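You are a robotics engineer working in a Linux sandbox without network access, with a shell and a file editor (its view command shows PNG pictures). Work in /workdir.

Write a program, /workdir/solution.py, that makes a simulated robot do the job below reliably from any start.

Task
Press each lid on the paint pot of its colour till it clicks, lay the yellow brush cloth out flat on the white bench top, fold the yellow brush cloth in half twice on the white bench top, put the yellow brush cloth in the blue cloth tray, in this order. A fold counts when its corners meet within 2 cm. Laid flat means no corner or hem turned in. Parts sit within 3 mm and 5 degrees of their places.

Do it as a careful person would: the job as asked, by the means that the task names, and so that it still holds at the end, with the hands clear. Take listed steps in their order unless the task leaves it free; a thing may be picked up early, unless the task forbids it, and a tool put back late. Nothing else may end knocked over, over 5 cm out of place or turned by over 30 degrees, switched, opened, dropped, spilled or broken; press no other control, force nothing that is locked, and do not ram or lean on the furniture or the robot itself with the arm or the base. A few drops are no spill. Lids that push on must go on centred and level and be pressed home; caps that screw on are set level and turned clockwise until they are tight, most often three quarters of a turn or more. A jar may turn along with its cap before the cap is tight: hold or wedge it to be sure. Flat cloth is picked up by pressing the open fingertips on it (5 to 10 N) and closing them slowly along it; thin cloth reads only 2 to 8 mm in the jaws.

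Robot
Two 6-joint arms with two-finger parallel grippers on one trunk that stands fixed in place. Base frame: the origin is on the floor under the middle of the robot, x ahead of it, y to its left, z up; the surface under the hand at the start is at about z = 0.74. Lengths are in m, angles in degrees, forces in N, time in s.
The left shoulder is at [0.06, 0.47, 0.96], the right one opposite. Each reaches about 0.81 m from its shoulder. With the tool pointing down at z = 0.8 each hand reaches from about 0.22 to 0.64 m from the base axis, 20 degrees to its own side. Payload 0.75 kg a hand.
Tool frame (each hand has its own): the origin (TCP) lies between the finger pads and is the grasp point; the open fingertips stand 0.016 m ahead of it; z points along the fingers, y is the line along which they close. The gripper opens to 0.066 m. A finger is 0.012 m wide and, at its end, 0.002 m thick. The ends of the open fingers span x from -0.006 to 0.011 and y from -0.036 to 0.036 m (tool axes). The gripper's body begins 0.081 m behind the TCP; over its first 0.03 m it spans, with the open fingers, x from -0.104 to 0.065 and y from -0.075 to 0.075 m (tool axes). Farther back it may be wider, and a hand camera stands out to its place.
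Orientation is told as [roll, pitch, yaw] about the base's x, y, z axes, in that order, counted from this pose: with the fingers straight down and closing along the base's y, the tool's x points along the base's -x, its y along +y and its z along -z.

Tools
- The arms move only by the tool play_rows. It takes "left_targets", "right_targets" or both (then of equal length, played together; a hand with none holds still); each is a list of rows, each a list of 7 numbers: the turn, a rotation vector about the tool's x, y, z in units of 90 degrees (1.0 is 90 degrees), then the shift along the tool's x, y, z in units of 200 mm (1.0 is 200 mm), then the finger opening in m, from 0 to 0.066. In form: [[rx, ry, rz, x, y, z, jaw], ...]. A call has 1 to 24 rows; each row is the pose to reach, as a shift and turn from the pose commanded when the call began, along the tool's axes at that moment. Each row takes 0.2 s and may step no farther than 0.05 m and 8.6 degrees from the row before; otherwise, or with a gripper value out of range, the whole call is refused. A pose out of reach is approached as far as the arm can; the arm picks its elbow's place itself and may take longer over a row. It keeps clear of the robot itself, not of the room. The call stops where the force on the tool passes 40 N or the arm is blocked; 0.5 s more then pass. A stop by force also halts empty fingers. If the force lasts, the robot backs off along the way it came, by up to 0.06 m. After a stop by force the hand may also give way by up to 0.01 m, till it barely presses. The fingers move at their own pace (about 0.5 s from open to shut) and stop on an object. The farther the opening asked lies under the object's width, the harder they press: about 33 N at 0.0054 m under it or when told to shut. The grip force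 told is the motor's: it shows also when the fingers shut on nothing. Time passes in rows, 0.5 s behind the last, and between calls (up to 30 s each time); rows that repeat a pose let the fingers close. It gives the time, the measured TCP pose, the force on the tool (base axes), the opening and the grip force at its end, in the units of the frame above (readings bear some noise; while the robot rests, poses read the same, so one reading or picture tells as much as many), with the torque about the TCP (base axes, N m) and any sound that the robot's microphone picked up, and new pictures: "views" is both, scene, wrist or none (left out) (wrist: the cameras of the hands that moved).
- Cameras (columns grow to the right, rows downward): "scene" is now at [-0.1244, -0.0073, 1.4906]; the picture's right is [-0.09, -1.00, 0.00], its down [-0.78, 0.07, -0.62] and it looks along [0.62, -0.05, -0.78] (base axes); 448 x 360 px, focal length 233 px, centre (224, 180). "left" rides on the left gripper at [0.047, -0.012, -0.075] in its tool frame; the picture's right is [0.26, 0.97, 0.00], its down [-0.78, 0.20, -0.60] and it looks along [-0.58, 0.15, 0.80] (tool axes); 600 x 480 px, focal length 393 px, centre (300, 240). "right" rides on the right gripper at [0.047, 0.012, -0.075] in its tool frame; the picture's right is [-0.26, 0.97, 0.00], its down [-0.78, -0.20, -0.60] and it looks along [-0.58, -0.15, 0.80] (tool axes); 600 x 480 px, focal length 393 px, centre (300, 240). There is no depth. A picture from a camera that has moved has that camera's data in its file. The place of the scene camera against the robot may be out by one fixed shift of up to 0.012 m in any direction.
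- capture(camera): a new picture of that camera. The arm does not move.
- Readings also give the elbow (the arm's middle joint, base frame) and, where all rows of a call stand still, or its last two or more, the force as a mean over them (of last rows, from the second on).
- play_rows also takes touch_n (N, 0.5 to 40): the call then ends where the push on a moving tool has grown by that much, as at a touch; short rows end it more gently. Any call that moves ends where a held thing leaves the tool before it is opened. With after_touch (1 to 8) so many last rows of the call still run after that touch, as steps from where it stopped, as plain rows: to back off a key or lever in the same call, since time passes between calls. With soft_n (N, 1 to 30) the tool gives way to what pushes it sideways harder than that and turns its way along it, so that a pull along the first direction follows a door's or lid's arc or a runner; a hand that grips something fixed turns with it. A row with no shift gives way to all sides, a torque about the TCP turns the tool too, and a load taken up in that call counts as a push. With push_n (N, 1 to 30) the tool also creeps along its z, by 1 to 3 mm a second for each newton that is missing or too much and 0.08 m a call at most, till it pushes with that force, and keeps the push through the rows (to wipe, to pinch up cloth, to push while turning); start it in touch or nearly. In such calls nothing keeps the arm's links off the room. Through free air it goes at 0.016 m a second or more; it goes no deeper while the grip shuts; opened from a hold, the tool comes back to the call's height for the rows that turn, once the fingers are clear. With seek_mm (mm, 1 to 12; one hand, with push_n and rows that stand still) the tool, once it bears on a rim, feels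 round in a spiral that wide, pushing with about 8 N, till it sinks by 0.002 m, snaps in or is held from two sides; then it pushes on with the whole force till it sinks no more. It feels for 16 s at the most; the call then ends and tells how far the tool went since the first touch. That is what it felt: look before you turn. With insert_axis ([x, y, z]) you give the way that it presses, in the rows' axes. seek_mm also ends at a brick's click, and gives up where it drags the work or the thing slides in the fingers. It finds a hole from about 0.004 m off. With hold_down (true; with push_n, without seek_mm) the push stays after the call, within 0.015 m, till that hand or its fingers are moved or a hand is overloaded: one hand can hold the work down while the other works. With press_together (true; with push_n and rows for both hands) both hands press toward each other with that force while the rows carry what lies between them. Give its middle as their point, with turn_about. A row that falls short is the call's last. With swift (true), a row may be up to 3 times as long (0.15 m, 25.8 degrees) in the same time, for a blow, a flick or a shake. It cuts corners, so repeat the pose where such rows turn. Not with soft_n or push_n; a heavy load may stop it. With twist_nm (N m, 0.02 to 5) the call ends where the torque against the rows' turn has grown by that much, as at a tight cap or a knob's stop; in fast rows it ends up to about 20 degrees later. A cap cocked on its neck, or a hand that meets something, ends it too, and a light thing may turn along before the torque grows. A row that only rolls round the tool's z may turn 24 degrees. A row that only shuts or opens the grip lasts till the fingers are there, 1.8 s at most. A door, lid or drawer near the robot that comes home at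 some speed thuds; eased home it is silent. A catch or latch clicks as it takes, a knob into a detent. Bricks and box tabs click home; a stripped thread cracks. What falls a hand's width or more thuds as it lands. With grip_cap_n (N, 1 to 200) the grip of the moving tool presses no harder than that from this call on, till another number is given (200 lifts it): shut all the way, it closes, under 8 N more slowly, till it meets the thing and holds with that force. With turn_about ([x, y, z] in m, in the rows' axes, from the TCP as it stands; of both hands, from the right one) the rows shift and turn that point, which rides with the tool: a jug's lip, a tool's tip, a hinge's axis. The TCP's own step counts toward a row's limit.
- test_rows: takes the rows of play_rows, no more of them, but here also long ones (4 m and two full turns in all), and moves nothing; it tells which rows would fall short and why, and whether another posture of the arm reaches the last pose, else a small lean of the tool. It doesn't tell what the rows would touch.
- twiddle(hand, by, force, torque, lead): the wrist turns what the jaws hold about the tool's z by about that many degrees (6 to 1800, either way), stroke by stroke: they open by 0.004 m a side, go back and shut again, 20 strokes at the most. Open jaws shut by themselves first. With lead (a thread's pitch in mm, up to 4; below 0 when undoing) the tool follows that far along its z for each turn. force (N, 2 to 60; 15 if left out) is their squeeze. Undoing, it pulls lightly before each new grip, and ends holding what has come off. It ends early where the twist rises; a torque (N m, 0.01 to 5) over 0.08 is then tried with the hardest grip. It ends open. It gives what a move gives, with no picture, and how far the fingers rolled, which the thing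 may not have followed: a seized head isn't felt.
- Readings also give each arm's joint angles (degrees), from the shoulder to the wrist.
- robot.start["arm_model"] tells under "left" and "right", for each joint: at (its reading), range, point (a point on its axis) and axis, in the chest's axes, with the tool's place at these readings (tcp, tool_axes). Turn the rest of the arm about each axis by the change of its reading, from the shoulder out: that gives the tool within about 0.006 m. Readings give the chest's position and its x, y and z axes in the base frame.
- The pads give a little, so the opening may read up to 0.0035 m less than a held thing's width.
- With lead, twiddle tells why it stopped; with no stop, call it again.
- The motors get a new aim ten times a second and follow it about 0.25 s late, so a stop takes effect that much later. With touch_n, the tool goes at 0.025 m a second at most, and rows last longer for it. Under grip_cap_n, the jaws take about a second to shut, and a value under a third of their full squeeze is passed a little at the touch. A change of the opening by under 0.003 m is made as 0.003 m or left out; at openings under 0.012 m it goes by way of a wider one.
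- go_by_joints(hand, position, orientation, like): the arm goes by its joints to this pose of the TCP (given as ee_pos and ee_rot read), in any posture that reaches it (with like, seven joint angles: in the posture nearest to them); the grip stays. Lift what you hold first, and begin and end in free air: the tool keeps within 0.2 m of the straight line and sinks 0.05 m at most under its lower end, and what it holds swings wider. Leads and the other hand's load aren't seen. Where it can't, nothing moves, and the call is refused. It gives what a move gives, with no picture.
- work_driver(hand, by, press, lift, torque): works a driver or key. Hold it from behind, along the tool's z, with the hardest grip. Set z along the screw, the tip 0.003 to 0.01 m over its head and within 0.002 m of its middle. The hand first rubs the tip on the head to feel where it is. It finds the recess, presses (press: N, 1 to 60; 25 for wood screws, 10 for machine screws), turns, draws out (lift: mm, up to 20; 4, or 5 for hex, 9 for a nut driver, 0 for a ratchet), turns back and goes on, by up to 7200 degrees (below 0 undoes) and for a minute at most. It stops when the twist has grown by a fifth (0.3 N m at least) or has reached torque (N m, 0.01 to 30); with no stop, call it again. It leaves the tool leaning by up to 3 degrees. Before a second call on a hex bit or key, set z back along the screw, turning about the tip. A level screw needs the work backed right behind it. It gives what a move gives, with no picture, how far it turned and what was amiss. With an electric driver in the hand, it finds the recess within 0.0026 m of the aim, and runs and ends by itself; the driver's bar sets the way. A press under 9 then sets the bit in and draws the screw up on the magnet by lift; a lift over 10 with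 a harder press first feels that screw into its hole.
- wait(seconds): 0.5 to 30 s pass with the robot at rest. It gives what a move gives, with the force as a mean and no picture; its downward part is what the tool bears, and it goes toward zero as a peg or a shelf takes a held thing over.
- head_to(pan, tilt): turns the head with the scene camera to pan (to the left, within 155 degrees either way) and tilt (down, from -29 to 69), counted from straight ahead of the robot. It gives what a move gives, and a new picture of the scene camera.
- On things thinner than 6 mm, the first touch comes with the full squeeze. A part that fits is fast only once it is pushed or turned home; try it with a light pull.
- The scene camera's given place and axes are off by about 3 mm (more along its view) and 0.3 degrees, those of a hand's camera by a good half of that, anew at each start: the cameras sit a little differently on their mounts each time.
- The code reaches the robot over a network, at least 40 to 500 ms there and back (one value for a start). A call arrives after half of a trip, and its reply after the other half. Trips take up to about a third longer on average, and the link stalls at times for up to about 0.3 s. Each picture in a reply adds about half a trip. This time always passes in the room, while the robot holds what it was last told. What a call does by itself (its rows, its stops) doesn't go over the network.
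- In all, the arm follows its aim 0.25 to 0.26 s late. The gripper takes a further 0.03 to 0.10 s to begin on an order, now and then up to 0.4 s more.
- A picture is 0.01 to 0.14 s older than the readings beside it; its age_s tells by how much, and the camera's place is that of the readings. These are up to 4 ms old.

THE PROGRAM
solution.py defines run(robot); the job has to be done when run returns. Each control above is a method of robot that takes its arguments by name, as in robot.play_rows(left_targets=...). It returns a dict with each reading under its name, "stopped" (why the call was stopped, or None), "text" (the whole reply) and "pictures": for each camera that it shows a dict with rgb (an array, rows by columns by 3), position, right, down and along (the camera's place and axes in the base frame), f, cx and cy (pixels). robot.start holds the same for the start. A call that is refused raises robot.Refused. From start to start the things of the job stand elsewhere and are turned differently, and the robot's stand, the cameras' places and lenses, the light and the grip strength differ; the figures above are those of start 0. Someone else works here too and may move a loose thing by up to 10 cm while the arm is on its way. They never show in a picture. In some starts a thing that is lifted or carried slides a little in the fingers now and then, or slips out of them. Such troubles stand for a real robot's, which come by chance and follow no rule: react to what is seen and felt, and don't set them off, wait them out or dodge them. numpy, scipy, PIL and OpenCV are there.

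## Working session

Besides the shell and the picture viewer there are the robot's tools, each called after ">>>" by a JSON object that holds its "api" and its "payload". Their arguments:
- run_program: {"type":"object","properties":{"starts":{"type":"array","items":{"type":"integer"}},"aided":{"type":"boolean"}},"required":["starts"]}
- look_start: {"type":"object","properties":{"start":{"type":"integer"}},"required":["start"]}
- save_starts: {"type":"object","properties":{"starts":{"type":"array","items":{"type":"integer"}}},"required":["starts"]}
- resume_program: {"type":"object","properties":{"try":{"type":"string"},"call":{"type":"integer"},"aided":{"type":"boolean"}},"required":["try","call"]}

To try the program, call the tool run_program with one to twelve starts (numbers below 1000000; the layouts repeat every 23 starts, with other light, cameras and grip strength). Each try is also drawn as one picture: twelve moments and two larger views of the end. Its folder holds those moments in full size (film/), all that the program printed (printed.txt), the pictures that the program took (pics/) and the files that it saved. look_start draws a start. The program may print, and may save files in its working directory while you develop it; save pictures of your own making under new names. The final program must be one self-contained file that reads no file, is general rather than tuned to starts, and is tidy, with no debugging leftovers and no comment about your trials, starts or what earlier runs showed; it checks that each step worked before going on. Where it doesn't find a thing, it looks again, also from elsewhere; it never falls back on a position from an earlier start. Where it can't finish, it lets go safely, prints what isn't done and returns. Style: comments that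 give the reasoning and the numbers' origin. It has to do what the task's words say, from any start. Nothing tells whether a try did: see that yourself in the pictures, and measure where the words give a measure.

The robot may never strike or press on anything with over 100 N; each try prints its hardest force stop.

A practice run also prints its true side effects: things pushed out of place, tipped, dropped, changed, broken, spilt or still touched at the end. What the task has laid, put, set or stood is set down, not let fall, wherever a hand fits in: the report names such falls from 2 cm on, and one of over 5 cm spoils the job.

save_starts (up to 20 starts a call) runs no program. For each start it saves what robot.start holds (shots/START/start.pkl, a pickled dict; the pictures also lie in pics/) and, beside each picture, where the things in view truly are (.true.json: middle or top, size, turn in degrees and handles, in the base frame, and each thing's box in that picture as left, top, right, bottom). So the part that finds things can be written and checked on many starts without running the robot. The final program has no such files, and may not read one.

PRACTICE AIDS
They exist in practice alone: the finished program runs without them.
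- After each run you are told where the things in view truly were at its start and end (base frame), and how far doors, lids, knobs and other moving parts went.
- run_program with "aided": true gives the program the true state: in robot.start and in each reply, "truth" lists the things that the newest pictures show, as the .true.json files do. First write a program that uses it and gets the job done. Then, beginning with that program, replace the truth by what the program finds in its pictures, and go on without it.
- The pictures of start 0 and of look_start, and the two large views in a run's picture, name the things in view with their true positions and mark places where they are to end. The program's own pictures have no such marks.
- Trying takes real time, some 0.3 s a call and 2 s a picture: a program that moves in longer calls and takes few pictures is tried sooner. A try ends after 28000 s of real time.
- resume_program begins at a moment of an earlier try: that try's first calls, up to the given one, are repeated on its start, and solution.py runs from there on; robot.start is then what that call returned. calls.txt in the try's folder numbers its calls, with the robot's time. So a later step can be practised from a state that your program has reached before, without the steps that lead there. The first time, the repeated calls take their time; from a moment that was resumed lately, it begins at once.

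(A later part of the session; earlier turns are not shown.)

```bash
cd /workdir; wc -l src/*.py; cat build.sh; cat src/00_head.py src/10_arm.py
```

```text
   200 src/00_head.py
   359 src/10_arm.py
   143 src/20_calib.py
   185 src/30_round.py
   208 src/40_lids.py
    94 src/50_see.py
    88 src/52_outline.py
   162 src/55_hold.py
   146 src/57_room.py
   203 src/60_unfold.py
   120 src/70_flat.py
   148 src/80_fold.py
    44 src/90_run.py
  2100 total
#!/bin/bash
# build.sh final | build.sh dev/xN.py [more files]
cd /workdir
if [ "$1" = final ]; then cat src/*.py > solution.py; else cat src/*.py dev/proxy.py dev/state.py "$@" > solution.py; fi
cat src/*.py > dev/sol.py; python3 -m py_compile solution.py; date
"""Lids on the paint pots; brush cloth spread, folded twice and put in its tray."""
import itertools
import re
from contextlib import suppress

import cv2
import numpy as np
from scipy import ndimage

BENCH_Z = 0.74    # height of the bench top, from the robot's description
TIP = 0.016       # the fingertips stand this far ahead of the TCP
OPEN = 0.066      # widest opening of the jaws
UP = np.array([0.0, 0.0, 1.0])
FINGERS_DOWN = np.diag([-1.0, 1.0, -1.0])   # tool axes at roll = pitch = yaw = 0


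class Setback(Exception):
    """An attempt at a step has failed; the message says why."""


# ---------------------------------------------------------------- geometry

def norm(v):
    return np.linalg.norm(v, axis=-1)


def unit(v):
    v = np.asarray(v, float)
    return v / np.maximum(norm(v), 1e-12)[..., None]


def turn(vector):
    """Rotation matrix of a rotation vector (radians)."""
    return cv2.Rodrigues(np.asarray(vector, float))[0]


def turn_vector(matrix):
    """Rotation vector of a matrix; unlike OpenCV's it is exact for tiny angles too."""
    skew = (matrix - matrix.T)[[2, 0, 1], [1, 2, 0]] / 2
    sine, cosine = norm(skew), (np.trace(matrix) - 1) / 2
    if cosine < -0.99:
        return cv2.Rodrigues(matrix)[0].ravel()
    return skew if sine < 1e-9 else skew * np.arctan2(sine, cosine) / sine


def heading(degrees):
    """Level unit vector at this angle from the base's x."""
    return np.array([np.cos(np.radians(degrees)), np.sin(np.radians(degrees)), 0.0])


def bearing(v):
    return float(np.degrees(np.arctan2(v[1], v[0])))


def wrap(degrees, period=360):
    return (degrees + period / 2) % period - period / 2


def at_height(point, z):
    return np.array([point[0], point[1], z])


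def tool_axes(yaw=0.0, tilt=0.0, toward=0.0):
    """Fingers down, closing across the bearing `yaw` (the way the hand's camera
    looks), then leaned by `tilt` so that they point out to the bearing `toward`."""
    return turn(np.radians(tilt) * heading(toward - 90)) @ turn(np.radians(yaw) * UP) @ FINGERS_DOWN


def lean_and_yaw(axes):
    """Split tool axes into the level rotation vector that leans the fingers, and the yaw."""
    across = np.cross(-UP, axes[:, 2])
    lean = unit(across) * np.arctan2(norm(across), -axes[2, 2])
    return lean, bearing(-(turn(-lean) @ axes)[:, 0])


def axes_from_reading(angles):
    roll, pitch, yaw = np.radians(angles)
    return turn([0, 0, yaw]) @ turn([0, pitch, 0]) @ turn([roll, 0, 0]) @ FINGERS_DOWN


def reading_from_axes(axes):
    m = axes @ FINGERS_DOWN
    return np.degrees([np.arctan2(m[2, 1], m[2, 2]), -np.arcsin(m[2, 0]), np.arctan2(m[1, 0], m[0, 0])])


def blur(image, sigma):
    return cv2.GaussianBlur(image, (0, 0), sigma)


def disc(radius):
    size = 2 * int(round(radius)) + 1
    return cv2.getStructuringElement(cv2.MORPH_ELLIPSE, (size, size))


def grow(mask, radius):
    return cv2.dilate(mask.astype(np.uint8), disc(radius)) > 0


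def shrink(mask, radius):
    return cv2.erode(mask.astype(np.uint8), disc(radius)) > 0


class Grid:
    """A plan of the bench: rows run along x, columns along y, `step` metres apart."""

    def __init__(self, x0, x1, y0, y1, step):
        self.origin, self.step = np.array([x0, y0]), step
        self.shape = (int((x1 - x0) / step), int((y1 - y0) / step))

    def cells(self, points):
        """(column, row) of points."""
        return ((np.asarray(points)[..., :2] - self.origin) / self.step)[..., ::-1]

    def points(self, cells, z=BENCH_Z):
        xy = np.asarray(cells, float)[..., ::-1] * self.step + self.origin
        return np.concatenate([xy, np.full(xy.shape[:-1] + (1,), z)], -1)

    def everywhere(self, z=BENCH_Z):
        return self.points(np.indices(self.shape)[::-1].transpose(1, 2, 0), z)

    def read(self, image, points, outside=0.0):
        cells = self.cells(points)
        return ndimage.map_coordinates(np.asarray(image, np.float32), [cells[..., 1], cells[..., 0]],
                                       order=1, cval=outside)


def once(method):
    """Keep what a method without arguments returns."""
    def kept(self):
        known = self.__dict__.setdefault("known", {})
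        if method not in known:
            known[method] = method(self)
        return known[method]
    return kept


class Picture:
    """A picture with its camera's place and axes (right, down, along) in the base frame."""

    def __init__(self, data, arm=None):
        self.rgb = np.asarray(data["rgb"])
        self.focal = data["f"]
        self.centre = np.array([data["cx"], data["cy"]]) - 0.5
        self.told = (np.array(data["position"], float), np.array([data["right"], data["down"], data["along"]]).T)
        self.position, self.axes = self.told
        self.arm = arm
        if arm is not None:
            self.joints, self.width = arm.q.copy(), arm.width
            self.correct(arm.error)

    def correct(self, error):
        """Move a hand camera from where it was read to where it is, given the arm's errors."""
        read_tcp, read_axes = self.arm.forward(self.joints)
        self.tip, self.tool = self.arm.true_pose(self.joints, error)
        self.position = self.tip + self.tool @ (read_axes.T @ (self.told[0] - read_tcp) + error[11:14] - TIP * UP)
        self.axes = self.tool @ turn(error[14:17]) @ read_axes.T @ self.told[1]

    def pixels(self, points):
        local = (points - self.position) @ self.axes
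        return local[..., :2] / np.maximum(local[..., 2:], 1e-3) * self.focal + self.centre

    def rays(self, pixels):
        flat = (np.asarray(pixels, float) - self.centre) / self.focal
        return np.concatenate([flat, np.ones(flat.shape[:-1] + (1,))], -1) @ self.axes.T

    def on_level(self, pixels, z=BENCH_Z):
        """Where the rays through these pixels meet the height z."""
        rays = self.rays(pixels)
        return self.position + rays * (z - self.position[2]) / np.minimum(rays[..., 2:], -1e-3)

    def from_above(self, image, grid, z=BENCH_Z):
        """`image` (of this picture's size) as a plan of the level z; 0 where it shows nothing."""
        pixels = self.pixels(grid.everywhere(z)).astype(np.float32)
        return cv2.remap(np.asarray(image, np.float32), pixels.clip(-9, 9999), None, cv2.INTER_LINEAR)

    @once
    def smooth(self):
        return blur(self.rgb.astype(np.float32), 0.7)

    @once
    def hidden(self):
        """1 where the hand's own open fingers are in the way."""
        if self.arm is None or self.width < OPEN / 2:
            return np.zeros(self.rgb.shape[:2], np.float32)
        return self.arm.fingers.astype(np.float32)

    @once
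    def balanced(self):
        """Colours as shares of the bench's white, which takes out exposure and colour cast.
        The bench fills the brightest part of every picture that is used."""
        image = self.rgb.astype(np.float32)
        least = blur(image, 1.5).min(2)
        low, high = np.percentile(least, [80, 97])
        return image / image[(least >= low) & (least <= high)].mean(0).clip(1)

    def tinted(self):
        """Colours freed of the camera's cast alone; this also serves where no bench is in view."""
        if self.arm is None:
            return self.balanced()
        return self.rgb.astype(np.float32) / self.arm.white


# ---------------------------------------------------------------- the arms

JOINTS = [0, 1, 3, 4, 5, 6]   # of the seven that are listed, the third doesn't move
UPPER_ARM, FOREARM, HAND = 0.306, 0.3, 0.2   # lengths from arm_model; the hand's is wrist to TCP
# Corners of the gripper's body from the fingertips, in tool axes, as described.
BODY = np.array([[x, y, -0.081 - TIP] for x in (-0.104, 0.065) for y in (-0.075, 0.075)])
# The hand as balls (x, y, z from the fingertips in tool axes, radius), taken from pictures of it:
# fingers, their rail, the camera, the box opposite, and the wrist.
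BALLS = np.array([[0, 0, -0.035, 0.028], [0.003, 0, -0.07, 0.04], [0, -0.055, -0.105, 0.028], [0, 0.055, -0.105, 0.028],
                  [0.052, 0, -0.1, 0.018], [-0.085, 0, -0.135, 0.033], [-0.01, 0, -0.13, 0.04], [0, 0, -0.18, 0.035],
                  [0, 0, -0.225, 0.04]])
ROBOT_FRONT, ROBOT_FRONT_TOP = 0.185, 0.94   # test_rows keeps those corners ahead of this x, up to this z
# How the soft joints answer, measured as command minus reading on the resting arm:
STIFFNESS = np.array([43.0, 265.0, 227.0, 10.0, 37.0, 10.4])   # N m per radian
FRICTION = np.radians([0.24, 0.65, 0.44, 0.0, 0.08, 0.3])      # lag behind the last movement
SAG = np.radians([0.0, 2.36, 1.7, 0.0, 6.0, 0.0])              # per metre of the hand's lever
# Spread of the errors in the readings: six joint zeros, shift (3) and lean (2) of the
# arm's foot, shift (3) and turn (3) of the camera on its mount. They follow the
# description: tool 2 to 6 degrees and some mm off, cameras about 2 mm and 0.2 degrees.
ERROR_SPREAD = np.r_[np.radians([1.5, 0.7, 0.9, 4, 3, 4]), 0.005, 0.005, 0.003, np.radians([0.3, 0.3]),
                     [0.0015] * 3, np.radians([0.2] * 3)]


def balls(position, axes):
    return position + BALLS[:, :3] @ axes.T


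def gap(first, second):
    """The room between two hands at these poses."""
    return (norm(balls(*first)[:, None] - balls(*second)) - BALLS[:, 3] - BALLS[:, 3:]).min()


class Arm:
    """One arm's kinematics and state. Joint vectors are motor readings in radians;
    poses are true ones, of the point between the fingertips, unless they come from forward()."""

    def __init__(self, side, start):
        model, chest = start["arm_model"][side], np.array(start["chest position"])
        self.side = side
        self.sign = 1 if side == "left" else -1
        self.at = np.radians(model["at"])[JOINTS]
        self.limits = np.radians(model["range"])[JOINTS]
        self.joint_axes = unit(np.array(model["axis"])[JOINTS])
        self.joint_points = np.array(model["point"])[JOINTS] + chest
        self.tcp = np.array(model["tcp"]) + chest
        self.tool = turn(turn_vector(np.array(model["tool_axes"]).T @ FINGERS_DOWN)) @ FINGERS_DOWN
        self.shoulder = self.joint_points[1]
        self.error = np.zeros(len(ERROR_SPREAD))
        self.read(start)
        self.aim = self.q.copy()             # joints that the arm is meant to stand at
        self.command = self.forward(self.q)  # the pose that the next rows count from
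        self.jaw = OPEN                      # opening asked for
        self.push = np.zeros(3)              # force that the tool is meant to press with
        self.white = self.fingers = None     # its camera's white, and the pixels of the open fingers

    def chain(self, q):
        """Each joint's axis and point, and the tool's pose, at joint angles q."""
        rotation, shift, axes, points = np.eye(3), np.zeros(3), [], []
        for axis, point, angle in zip(self.joint_axes, self.joint_points, q - self.at):
            axes.append(rotation @ axis)
            points.append(rotation @ point + shift)
            step = turn(axes[-1] * angle)
            rotation, shift = step @ rotation, step @ (shift - points[-1]) + points[-1]
        return np.array(axes), np.array(points), rotation @ self.tcp + shift, rotation @ self.tool

    def forward(self, q):
        return self.chain(q)[2:]

    def inverse(self, position, axes, q):
        """Joints near q that give this pose (Newton's method), or None."""
        for _ in range(25):
            joint_axes, points, tcp, tool = self.chain(q)
            miss = np.r_[position - tcp, turn_vector(axes @ tool.T)]
            if norm(miss) < 1e-5:
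                return q
            jacobian = np.hstack([np.cross(joint_axes, tcp - points), joint_axes]).T
            step = np.linalg.solve(jacobian.T @ jacobian + 1e-7 * np.eye(6), jacobian.T @ miss)
            q = q + step * min(1.0, 0.6 / max(abs(step)))
        return None

    def true_pose(self, q, error=None):
        error = self.error if error is None else error
        position, axes = self.forward(q + error[:6])
        lean = turn([error[9], error[10], 0])
        return self.shoulder + error[6:9] + lean @ (position + TIP * axes[:, 2] - self.shoulder), lean @ axes

    def joints_for(self, position, axes, near=None):
        """Readings at which the tool truly has this pose, or None if it is out of reach."""
        lean = turn([self.error[9], self.error[10], 0])
        position = self.shoulder + lean.T @ (position - self.shoulder - self.error[6:9])
        axes = lean.T @ axes
        position = position - TIP * axes[:, 2]
        wrist = position - HAND * axes[:, 2] - self.shoulder
        if norm(wrist) > UPPER_ARM + FOREARM - 0.004:
            return None
        if near is None:
            way = self.sign * bearing(wrist)
            near = np.radians([-way, 20, 80, 0, 70, wrap(self.sign * bearing(axes[:, 1]) - self.sign * 90 - way)])
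        q = self.inverse(position, axes, near + self.error[:6])
        if q is None:
            return None
        q = q - self.error[:6]
        room = np.radians(2)   # left for the sag and friction allowances
        return q if np.all((q > self.limits[:, 0] + room) & (q < self.limits[:, 1] - room)) else None

    def reaches(self, position, fingers):
        """Whether the tips can be at `position` with the fingers along these directions, short of a
        straight elbow, with the upper arm within 77 degrees of upright (its stop is at 81) and the
        wrist bent by less than 115 (its stop is at 126)."""
        wrist = position - (HAND + TIP) * fingers - self.shoulder - self.error[6:9]
        span = norm(wrist)
        bend = np.arccos(np.clip((UPPER_ARM ** 2 + span ** 2 - FOREARM ** 2) / (2 * UPPER_ARM * span), -1, 1))
        slope = np.arctan2(norm(wrist[..., :2]), wrist[..., 2])
        along = (unit(wrist[..., :2]) * fingers[..., :2]).sum(-1) * np.sin(slope + bend) + fingers[..., 2] * np.cos(slope + bend)
        return (span < 0.595) & (slope - bend < np.radians(77)) & (along > np.cos(np.radians(115)))

    def can(self, position, axes):
        """Whether the hand can take this pose, with its body clear of the robot's own, the wrist's
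        roll short of its stops, and the wrist bent: rows can't lead through a straight one."""
        body = position + BODY @ axes.T
        clear = np.all((body[:, 0] > ROBOT_FRONT) | (body[:, 2] > ROBOT_FRONT_TOP))
        rolled = abs(wrap(lean_and_yaw(axes)[1] - self.outward(position)))
        if not (clear and rolled < 150 and self.reaches(position, axes[:, 2])):
            return False
        q = self.joints_for(position, axes)
        return q is not None and q[4] > np.radians(14)

    def leaned_to_reach(self, position, axes):
        """`axes` leaned outward by the least that brings `position` within reach, or None."""
        pivot, fingers = heading(self.outward(position) - 90), axes[:, 2]
        angles = np.radians(np.arange(0, 90, 0.5))[:, None]
        leaned = (fingers * np.cos(angles) + np.cross(pivot, fingers) * np.sin(angles)
                  + pivot * (pivot @ fingers) * (1 - np.cos(angles)))
        fine = self.reaches(position, leaned)
        return turn(pivot * angles[fine.argmax()]) @ axes if fine.any() else None

    def command_for(self, q, moving=0.0, push=np.zeros(3)):
        """The pose to ask for so that the soft joints end up at q, pressing with `push`."""
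        axes, points, tcp, tool = self.chain(q)
        weight = np.cross(tcp - 0.14 * tool[:, 2] - points, -UP)
        pressing = np.cross(tcp + TIP * tool[:, 2] - points, push)
        return self.forward(q - SAG * (axes * weight).sum(1) + FRICTION * moving
                            + (axes * pressing).sum(1) / STIFFNESS)

    def as_numbers(self, position, axes, jaw, push, before=None):
        """Position (3), lean (3), yaw, jaw and push (3) in one vector that can be interpolated.
        The yaw is kept within half a turn of the arm's own bearing, as the wrist's roll is."""
        numbers = np.zeros(11) if before is None else before.copy()
        for part, value in ((slice(0, 3), position), (7, jaw), (slice(8, 11), push)):
            if value is not None:
                numbers[part] = value
        if axes is not None:
            numbers[3:6], yaw = lean_and_yaw(axes)
            numbers[6] = np.radians(self.outward(numbers) + wrap(yaw - self.outward(numbers)))
        return numbers

    def read(self, reply):
        key = self.side + "_"
        # The pose is told more finely than the joints are.
        told = np.radians(reply[key + "joint angles"])[JOINTS]
        fine = self.inverse(np.array(reply[key + "ee_pos"]), axes_from_reading(reply[key + "ee_rot"]), told)
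        self.q = fine if fine is not None and max(abs(fine - told)) < 0.05 else told
        self.width = reply[key + "width"]
        self.force = np.array(reply.get(key + "mean force", reply[key + "force"]))

    @property
    def position(self):
        return self.true_pose(self.q)[0]

    @property
    def axes(self):
        return self.true_pose(self.q)[1]

    @property
    def aimed(self):
        return self.true_pose(self.aim)

    def outward(self, point):
        """Bearing of a point as seen from the shoulder."""
        return bearing(np.asarray(point)[:2] - self.shoulder[:2])


class Way:
    """A waypoint; what is left out stays as it was."""

    def __init__(self, position=None, axes=None, jaw=None, push=None):
        self.position, self.axes, self.jaw, self.push = position, axes, jaw, push


class Rig:
    """The robot, moved and read in true base coordinates."""

    def __init__(self, robot):
        self.robot = robot
        self.left, self.right = self.arms = [Arm(side, robot.start) for side in ("left", "right")]
        self.reply = robot.start
        self.heard = ""

    def other(self, arm):
        return self.right if arm is self.left else self.left

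    def take(self, reply):
        self.reply = reply
        self.heard += str(reply.get("heard", ""))
        for arm in self.arms:
            arm.read(reply)
        return reply

    def wait(self, seconds=0.5):
        self.take(self.robot.wait(seconds=seconds))

    def look(self, arm=None):
        """A picture from this arm's camera, or from the scene camera."""
        name = arm.side if arm else "scene"
        return Picture(self.robot.capture(camera=name)["pictures"][name], arm)

    def swing(self, arm, position, axes):
        """Go by the joints, through free air. This also tells exactly what is commanded."""
        position = np.asarray(position, float)
        axes = arm.leaned_to_reach(position, axes)
        q = None if axes is None else arm.joints_for(position, axes)
        if q is None:
            raise Setback("a pose is out of reach")
        self.swing_to(arm, q, 2)

    def keep_apart(self, paths):
        """The robot lets its hands run into each other, so their paths ({arm: joints}) are checked here."""
        steps = max(map(len, paths.values()))
        poses = [[arm.aimed] + [arm.true_pose(q) for q in paths[arm]] if arm in paths else [arm.aimed] * (steps + 1)
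                 for arm in self.arms]
        gaps = [gap(*pair) for pair in zip(*poses)]
        if min(gaps) < min(0.004, gaps[0] - 0.002):
            raise Setback("the hands would touch each other")

    def swing_to(self, arm, q, halvings):
        self.keep_apart({arm: np.linspace(arm.aim, q, 20)})
        command = arm.command_for(q)
        like = np.zeros(7)
        like[JOINTS] = np.degrees(q)
        try:
            self.take(self.robot.go_by_joints(hand=arm.side, position=command[0].tolist(),
                                              orientation=reading_from_axes(command[1]).tolist(), like=like.tolist()))
        except self.robot.Refused as refusal:
            if not halvings:
                raise Setback(str(refusal)) from refusal
            # A wide arc is refused for straying from the straight line; its halves stray less.
            self.swing_to(arm, (arm.aim + q) / 2, halvings - 1)
            self.swing_to(arm, q, halvings - 1)
        arm.aim, arm.command, arm.push = q, command, np.zeros(3)

    def move(self, ways, speed=0.15, **options):
        """Lead one or both arms ({arm: [Way, ...]}) along straight lines, in step with each
        other; a hand leans outward where it must to reach."""
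        rows = {arm: [] for arm in ways}
        joints = {arm: arm.aim for arm in ways}
        moving = {arm: np.zeros(6) for arm in ways}
        state = {arm: arm.as_numbers(*arm.aimed, arm.jaw, arm.push) for arm in ways}
        for leg in zip(*ways.values()):
            goal = {arm: arm.as_numbers(way.position, way.axes, way.jaw, way.push, state[arm])
                    for arm, way in zip(ways, leg)}
            change = np.abs([goal[arm] - state[arm] for arm in ways])
            # A row lasts 0.2 s. It turns by 6 degrees and adds 3 N at most; in slow moves the
            # jaws go 6 mm a row.
            count = int(np.ceil(max(norm(change[:, :3]).max() / (0.2 * speed), norm(change[:, 3:7]).max() / 0.105,
                                    change[:, 7].max() / 0.006 * (speed < 0.1), change[:, 8:].max() / 3, 0.5)))
            for arm in ways:
                for now in np.linspace(state[arm], goal[arm], count + 1)[1:]:
                    axes = arm.leaned_to_reach(now[:3], turn(now[3:6]) @ turn(now[6] * UP) @ FINGERS_DOWN)
                    q = None if axes is None else arm.joints_for(now[:3], axes, joints[arm])
                    if q is None:
                        raise Setback("a pose is out of reach")
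                    # Friction turns round within about 0.15 degrees of a joint's movement.
                    moving[arm] = np.clip(moving[arm] + (q - joints[arm]) / np.radians(0.15), -1, 1)
                    joints[arm] = q
                    rows[arm].append((arm.command_for(q, moving[arm], now[8:]), now[7], q, now[8:]))
            state = goal
        self.keep_apart({arm: [row[2] for row in played] for arm, played in rows.items()})
        # Let the arm catch up, then drop the friction allowance, or it would creep on.
        for arm, played in rows.items():
            _, jaw, q, push = played[-1]
            played += [played[-1], (arm.command_for(q, 0.0, push), jaw, q, push)]
        self.play(rows, **options)

    def play(self, rows, **options):
        """Play rows of (commanded pose, jaw, aimed joints, push), 24 to a call."""
        while any(rows.values()):
            rows = self.within_limits(rows, 3 if options.get("swift") else 1)
            targets = {}
            for arm, played in rows.items():
                origin, frame = arm.command
                targets[arm.side + "_targets"] = [
                    [*(turn_vector(frame.T @ axes) / (np.pi / 2)).tolist(),
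                     *(frame.T @ (position - origin) / 0.2).tolist(), float(np.clip(jaw, 0, OPEN))]
                    for (position, axes), jaw, _, _ in played[:24]]
            reply = self.take(self.robot.play_rows(**targets, **options))
            # A call also ends when the fingers lose touch with something. That is no reason to
            # stay there; what they hold is told by their opening afterwards.
            lost = re.search(r"row (\d+).*left the tool", reply["stopped"] or "")
            done = int(lost[1]) if lost else 24
            for arm, played in rows.items():
                arm.command, arm.jaw, arm.aim, arm.push = played[:done][-1]
                if reply["stopped"]:
                    arm.command = arm.forward(arm.q)
            if not lost and (reply["stopped"] or "out of reach" in reply["text"]):
                for arm in rows:
                    arm.aim, arm.command, arm.push = arm.q.copy(), arm.forward(arm.q), np.zeros(3)
                raise Setback(reply["stopped"] or "an arm couldn't follow its path")
            rows = {arm: played[min(done, len(played) - bool(lost)):] for arm, played in rows.items()}

    @staticmethod
    def within_limits(rows, factor):
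        """Split rows that would step farther than the 0.05 m and 8.6 degrees allowed."""
        out = {arm: [] for arm in rows}
        before = {arm: arm.command for arm in rows}
        for step in zip(*rows.values()):
            change = {arm: (row[0][0] - before[arm][0], turn_vector(before[arm][1].T @ row[0][1]))
                      for arm, row in zip(rows, step)}
            count = int(max(max(norm(shift) / 0.049, np.degrees(norm(twist)) / 8.4)
                            for shift, twist in change.values()) / factor) + 1
            for arm, row in zip(rows, step):
                (position, axes), (shift, twist) = before[arm], change[arm]
                out[arm] += [((position + shift * k / count, axes @ turn(twist * k / count)), *row[1:])
                             for k in range(1, count + 1)]
                before[arm] = row[0]
        return out

    def go(self, arm, position=None, axes=None, jaw=None, push=None, **options):
        self.move({arm: [Way(position, axes, jaw, push)]}, **options)

    def open(self, *arms):
        """Open the jaws where they are, whatever the pose."""
        self.play({arm: [(arm.command, OPEN, arm.aim, np.zeros(3))] * 3 for arm in arms})

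    def shift(self, arm, vector, **options):
        self.go(arm, arm.aimed[0] + np.asarray(vector), **options)

    def rise(self, arm, height, **options):
        if arm.aimed[0][2] < height - 0.001:
            self.go(arm, at_height(arm.aimed[0], height), **options)

    def travel(self, arm, position, axes, height, jaw=None, speed=0.15):
        """Up to `height` at least, across, and down to `position`."""
        start = arm.aimed[0]
        self.move({arm: [Way(at_height(start, max(height, start[2]))),
                                Way(at_height(position, max(height, position[2])), axes, jaw), Way(position)]}, speed)

    def settle(self, *arms, within=0.001):
        """Nudge joints that friction has left short of their aim."""
        for _ in range(3):
            if all(norm(arm.position - arm.aimed[0]) < within for arm in arms):
                return
            rows = {}
            for arm in arms:
                moving = np.clip((arm.aim - arm.q) / np.radians(0.12), -1.15, 1.15)
                rows[arm] = [(arm.command_for(arm.aim, share * moving), arm.jaw, arm.aim, np.zeros(3))
                             for share in (1, 1, 1, 0)]
            self.play(rows)
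```

```bash
cd /workdir; cat src/80_fold.py src/90_run.py
```

```text
# ---------------------------------------------------------------- folding, and into the tray

FOLD_EDGE = 0.27   # x of the first fold
PIN = 0.042        # this much cloth doubles up cleanly between the jaws
EDGE_FORCE = 12.0
INSET = 0.05
LAYER = 0.0025     # what each layer adds to the height
SWEEP_JAW = 0.036
ABOVE = 0.002
PRESS = 0
K_INSET = 0.08
TRAY_END = 1


def take_edge(rig, edges, layers, lean=0):
    """At each of {arm: (point of an edge, way into the cloth)} one fingertip pins the cloth, and the other
    comes down outside it and shoves the edge up against the first. That takes all layers, and a known length."""
    thickness = 0.002 * (layers - 1)   # the wrist gives by one layer's
    for pin in (PIN, PIN - 0.005, PIN + 0.005):
        pin, holds = pin + thickness, {}
        opening = pin + 0.012
        for arm, (point, inward) in edges.items():
            position, axes = grip_along(arm, point + (pin - opening / 2) * inward, inward, leans=range(lean, 45, 5))
            holds[arm] = position + thickness / 2 * UP, turn(thickness / opening * np.cross(inward, UP)) @ axes
        pinch(rig, holds, EDGE_FORCE, opening, {arm: inward for arm, (_, inward) in edges.items()})
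        # Jaws that stay wide have jammed on cloth that lies across them, and would lose it.
        if all(holding(arm, 0.001) and arm.width < 0.005 + 0.002 * layers for arm in edges):
            return pin
        rig.move({arm: [Way(*holds[arm], opening)] for arm in edges}, speed=0.06)
    raise Setback("an edge escapes the fingers")


def between(arm, first, second, share):
    """The axes this share of the way from those of one pose to those of another."""
    numbers = (1 - share) * arm.as_numbers(*first, 0, 0) + share * arm.as_numbers(*second, 0, 0)
    return turn(numbers[3:6]) @ turn(numbers[6] * UP) @ FINGERS_DOWN


def lay_edge(rig, places, path):
    """Carry the held edge to {arm: (point, axes)}, by a path of (share of the way, height)."""
    ways = {}
    for arm, (point, axes) in places.items():
        start, end = arm.aimed, (on_bench(point, axes), axes)
        ways[arm] = [Way(at_height(start[0] + share * (end[0] - start[0]), end[0][2] + height),
                         between(arm, start, end, share)) for share, height in path]
    rig.move(ways, speed=0.08)
    rig.settle(*places, within=0.002)
    still_held(*places)


def rear_finger(arm, point, axes, way, height):
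    """The waypoint that has the rear one of the opened fingertips `height` over `point`, slanted like a chisel."""
    axes = arm.leaned_to_reach(point + (SWEEP_JAW / 2 + 0.01) * way, turn(np.radians(12) * np.cross(way, UP)) @ axes)
    if axes is None:
        raise Setback("the cloth is out of reach")
    forward = axes[:, 1] * np.sign(axes[:, 1] @ way)
    return Way(on_bench(point, axes) + SWEEP_JAW / 2 * forward + (height - 0.001) * UP, axes, SWEEP_JAW)


def roll_out(rig, places, way, layers):
    """Let go of a carried edge. It is curled back on itself, so the finger behind it stays low and rolls it out."""
    height = layers * LAYER + ABOVE

    def sweep(*distances, **options):
        rig.move({arm: [rear_finger(arm, point + distance * way, axes, way, height) for distance in distances]
                  for arm, (point, axes) in places.items()}, speed=0.04, **options)
    sweep(0.0)
    rig.settle(*places)
    if PRESS:
        sweep(0.015, 0.029)
        rig.move({arm: [Way(push=-PRESS * UP)] for arm in places})
        rig.wait(2)
        rig.move({arm: [Way(push=0 * UP)] for arm in places})
    sweep(0.03, 0.05)
    rig.move({arm: [Way(arm.aimed[0] + 0.07 * UP)] for arm in places}, speed=0.08)


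def far_corners(rig, lane):
    """With the near hem lifted, each hand sees the far corner of the other side past its shut fingers."""
    rig.wait()
    corners = {}
    for arm in rig.arms:
        guess = np.array([FOLD_EDGE + LONG / 2, lane + arm.sign * SHORT / 2, BENCH_Z])
        window = (abs(PLAN.everywhere() - guess) < 0.075).all(-1)
        points = spots(largest(cloth_plan([rig.look(rig.other(arm))], lead=0.2)[0] & window))
        if len(points) < 100:
            raise Setback("a corner isn't where it was")
        corners[arm] = tip_of(points, unit(AHEAD + arm.sign * LEFT))[0] + 0.003 * (AHEAD + arm.sign * LEFT)
    return corners


def fold_across(rig, outline, lane):
    """The first fold, which halves the long sides. Returns the new outline."""
    along = unit(outline.corner(-1, 1) - outline.corner(-1, -1))
    pin = take_edge(rig, {arm: (outline.corner(-1, arm.sign) - arm.sign * INSET * along, np.cross(along, UP))
                          for arm in rig.arms}, 1, 15)
    # Lifting the hem this high draws the far one in to where the packet is to end.
    apart = outline.width(-1) - 2 * INSET
    lead(rig, *(([FOLD_EDGE + ahead, lane, BENCH_Z + height], abreast(rig, apart, lean))
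                for ahead, height, lean in ((0.01, 0.07, 15), (-0.005, 0.145, 20), (-0.025, 0.24, 28))), speed=0.08)
    corners = far_corners(rig, lane)
    along = unit(corners[rig.left] - corners[rig.right])
    middle, way = (corners[rig.left] + corners[rig.right]) / 2, np.cross(along, UP)
    lead(rig, ([FOLD_EDGE - 0.01, lane, BENCH_Z + 0.19], abreast(rig, apart, 20)), speed=0.08)
    places = {arm: (middle + offset - (pin - 0.005) * way, axes)
              for arm, (offset, axes) in turned(abreast(rig, apart), turn(np.radians(bearing(way)) * UP)).items()}
    lay_edge(rig, places, [(0.25, 0.16), (0.55, 0.115), (0.8, 0.07), (0.97, 0.03), (1, 0.007)])
    roll_out(rig, places, way, 2)
    return look_at_cloth(rig, lane)


def fold_along(rig, outline, room):
    """The second fold, from left to right; its edge is too short for two hands. Returns the new outline."""
    arm = rig.right
    park(rig, rig.left)
    ways = {side: unit(outline.corner(1, side) - outline.corner(-1, side)) for side in (1, -1)}
    points = {side: outline.corner(1, side) - K_INSET * ways[side] for side in (1, -1)}
    pin = take_edge(rig, {arm: (points[1], np.cross(ways[1], UP))}, 2)
    way, lean = np.cross(ways[-1], UP), np.degrees(np.arcsin(arm.aimed[1][:, 2] @ ways[1]))
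    places = {arm: (points[-1] - (pin - 0.005) * way, tool_axes(bearing(ways[-1]), lean, bearing(ways[-1])))}
    lay_edge(rig, places, [(0.1, 0.045), (0.3, 0.085), (0.52, 0.1), (0.75, 0.08), (0.93, 0.045), (1, 0.012)])
    roll_out(rig, places, way, 4)
    return look_at_cloth(rig, room.lane)


def put_in_tray(rig, outline, room):
    """Take the packet by all layers of one end, lift it, and lay it along the tray."""
    arm, tray = rig.right, room.tray
    park(rig, rig.left)
    inward = -TRAY_END * outline.ahead
    edge, other = outline.chord(outline.points.mean(0), inward, 0.06)
    pin = take_edge(rig, {arm: (edge + 0.003 * inward, inward)}, 4)
    length, start = norm(other - edge) - pin, arm.aimed[0]
    rig.move({arm: [Way(start + ahead * inward + height * UP) for ahead, height in
                    ((0.02, 0.06), (0.06, 0.12), (0.1, length + 0.05))]}, speed=0.08)
    way = -TRAY_END * np.cross(UP, tray.rightward)
    stance = {arm: (np.zeros(3), tool_axes(bearing(-tray.rightward)))}
    end = tray.middle + (pin - norm(other - edge) / 2) * way
    lay(rig, stance, end + (length + 0.01) * way, end, length, TRAY_FLOOR)
    lead(rig, (at_height(end, TRAY_FLOOR + 0.012), stance), speed=0.06)
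    rig.go(arm, arm.aimed[0] - 0.025 * way, jaw=0.05, speed=0.06)
    lift_off(rig, arm, jaw=0.05)
    room.tray = Tray(rig)
    packet = Outline(cloth_plan(room.tray.pictures, TRAY_FLOOR + 0.006)[0])
    if room.tray.inside(packet.border).min() < 0 or abs(packet.share / outline.share - 1) > 0.2:
        raise Setback("the cloth doesn't lie folded in the tray")


# ---------------------------------------------------------------- the job

STEPS = ("lids pressed on the pots", "cloth laid flat", "cloth folded twice", "cloth put in the tray")
TIME_LIMIT = 3000   # s; one go at the cloth takes about 400


def do_cloth(rig, room, done):
    """Whatever goes wrong with the cloth, the remedy is to spread it out afresh."""
    for attempt in itertools.count():
        del done[1:]
        try:
            room.clear(rig)
            outline = spread(rig, room, attempt)
            done.append(STEPS[1])
            outline = fold_along(rig, fold_across(rig, outline, room.lane), room)
            done.append(STEPS[2])
            put_in_tray(rig, outline, room)
            return done.append(STEPS[3])
        except Setback:
            if rig.reply["t"] > TIME_LIMIT or attempt == 20:
                raise
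            put_down(rig, room.lane)


def run(robot):
    rig, room, done = Rig(robot), None, []
    try:
        calibrate(rig)
        lids, pots, pictures = uncover_pots(rig)
        close_pots(rig, lids, pots)
        done.append(STEPS[0])
        room = Room(pots, board_edge(rig, pictures))
        do_cloth(rig, room, done)
    except (Setback, robot.Refused) as trouble:
        print(f"Not done: {', '.join(STEPS[len(done):])} ({trouble}).")
    put_down(rig, room.lane if room else 0.0)
    if room:
        try:
            room.restore(rig)
        except (Setback, robot.Refused) as trouble:
            print(f"Not done: strip and tray slid back to their places ({trouble}).")
        put_down(rig, room.lane)
```

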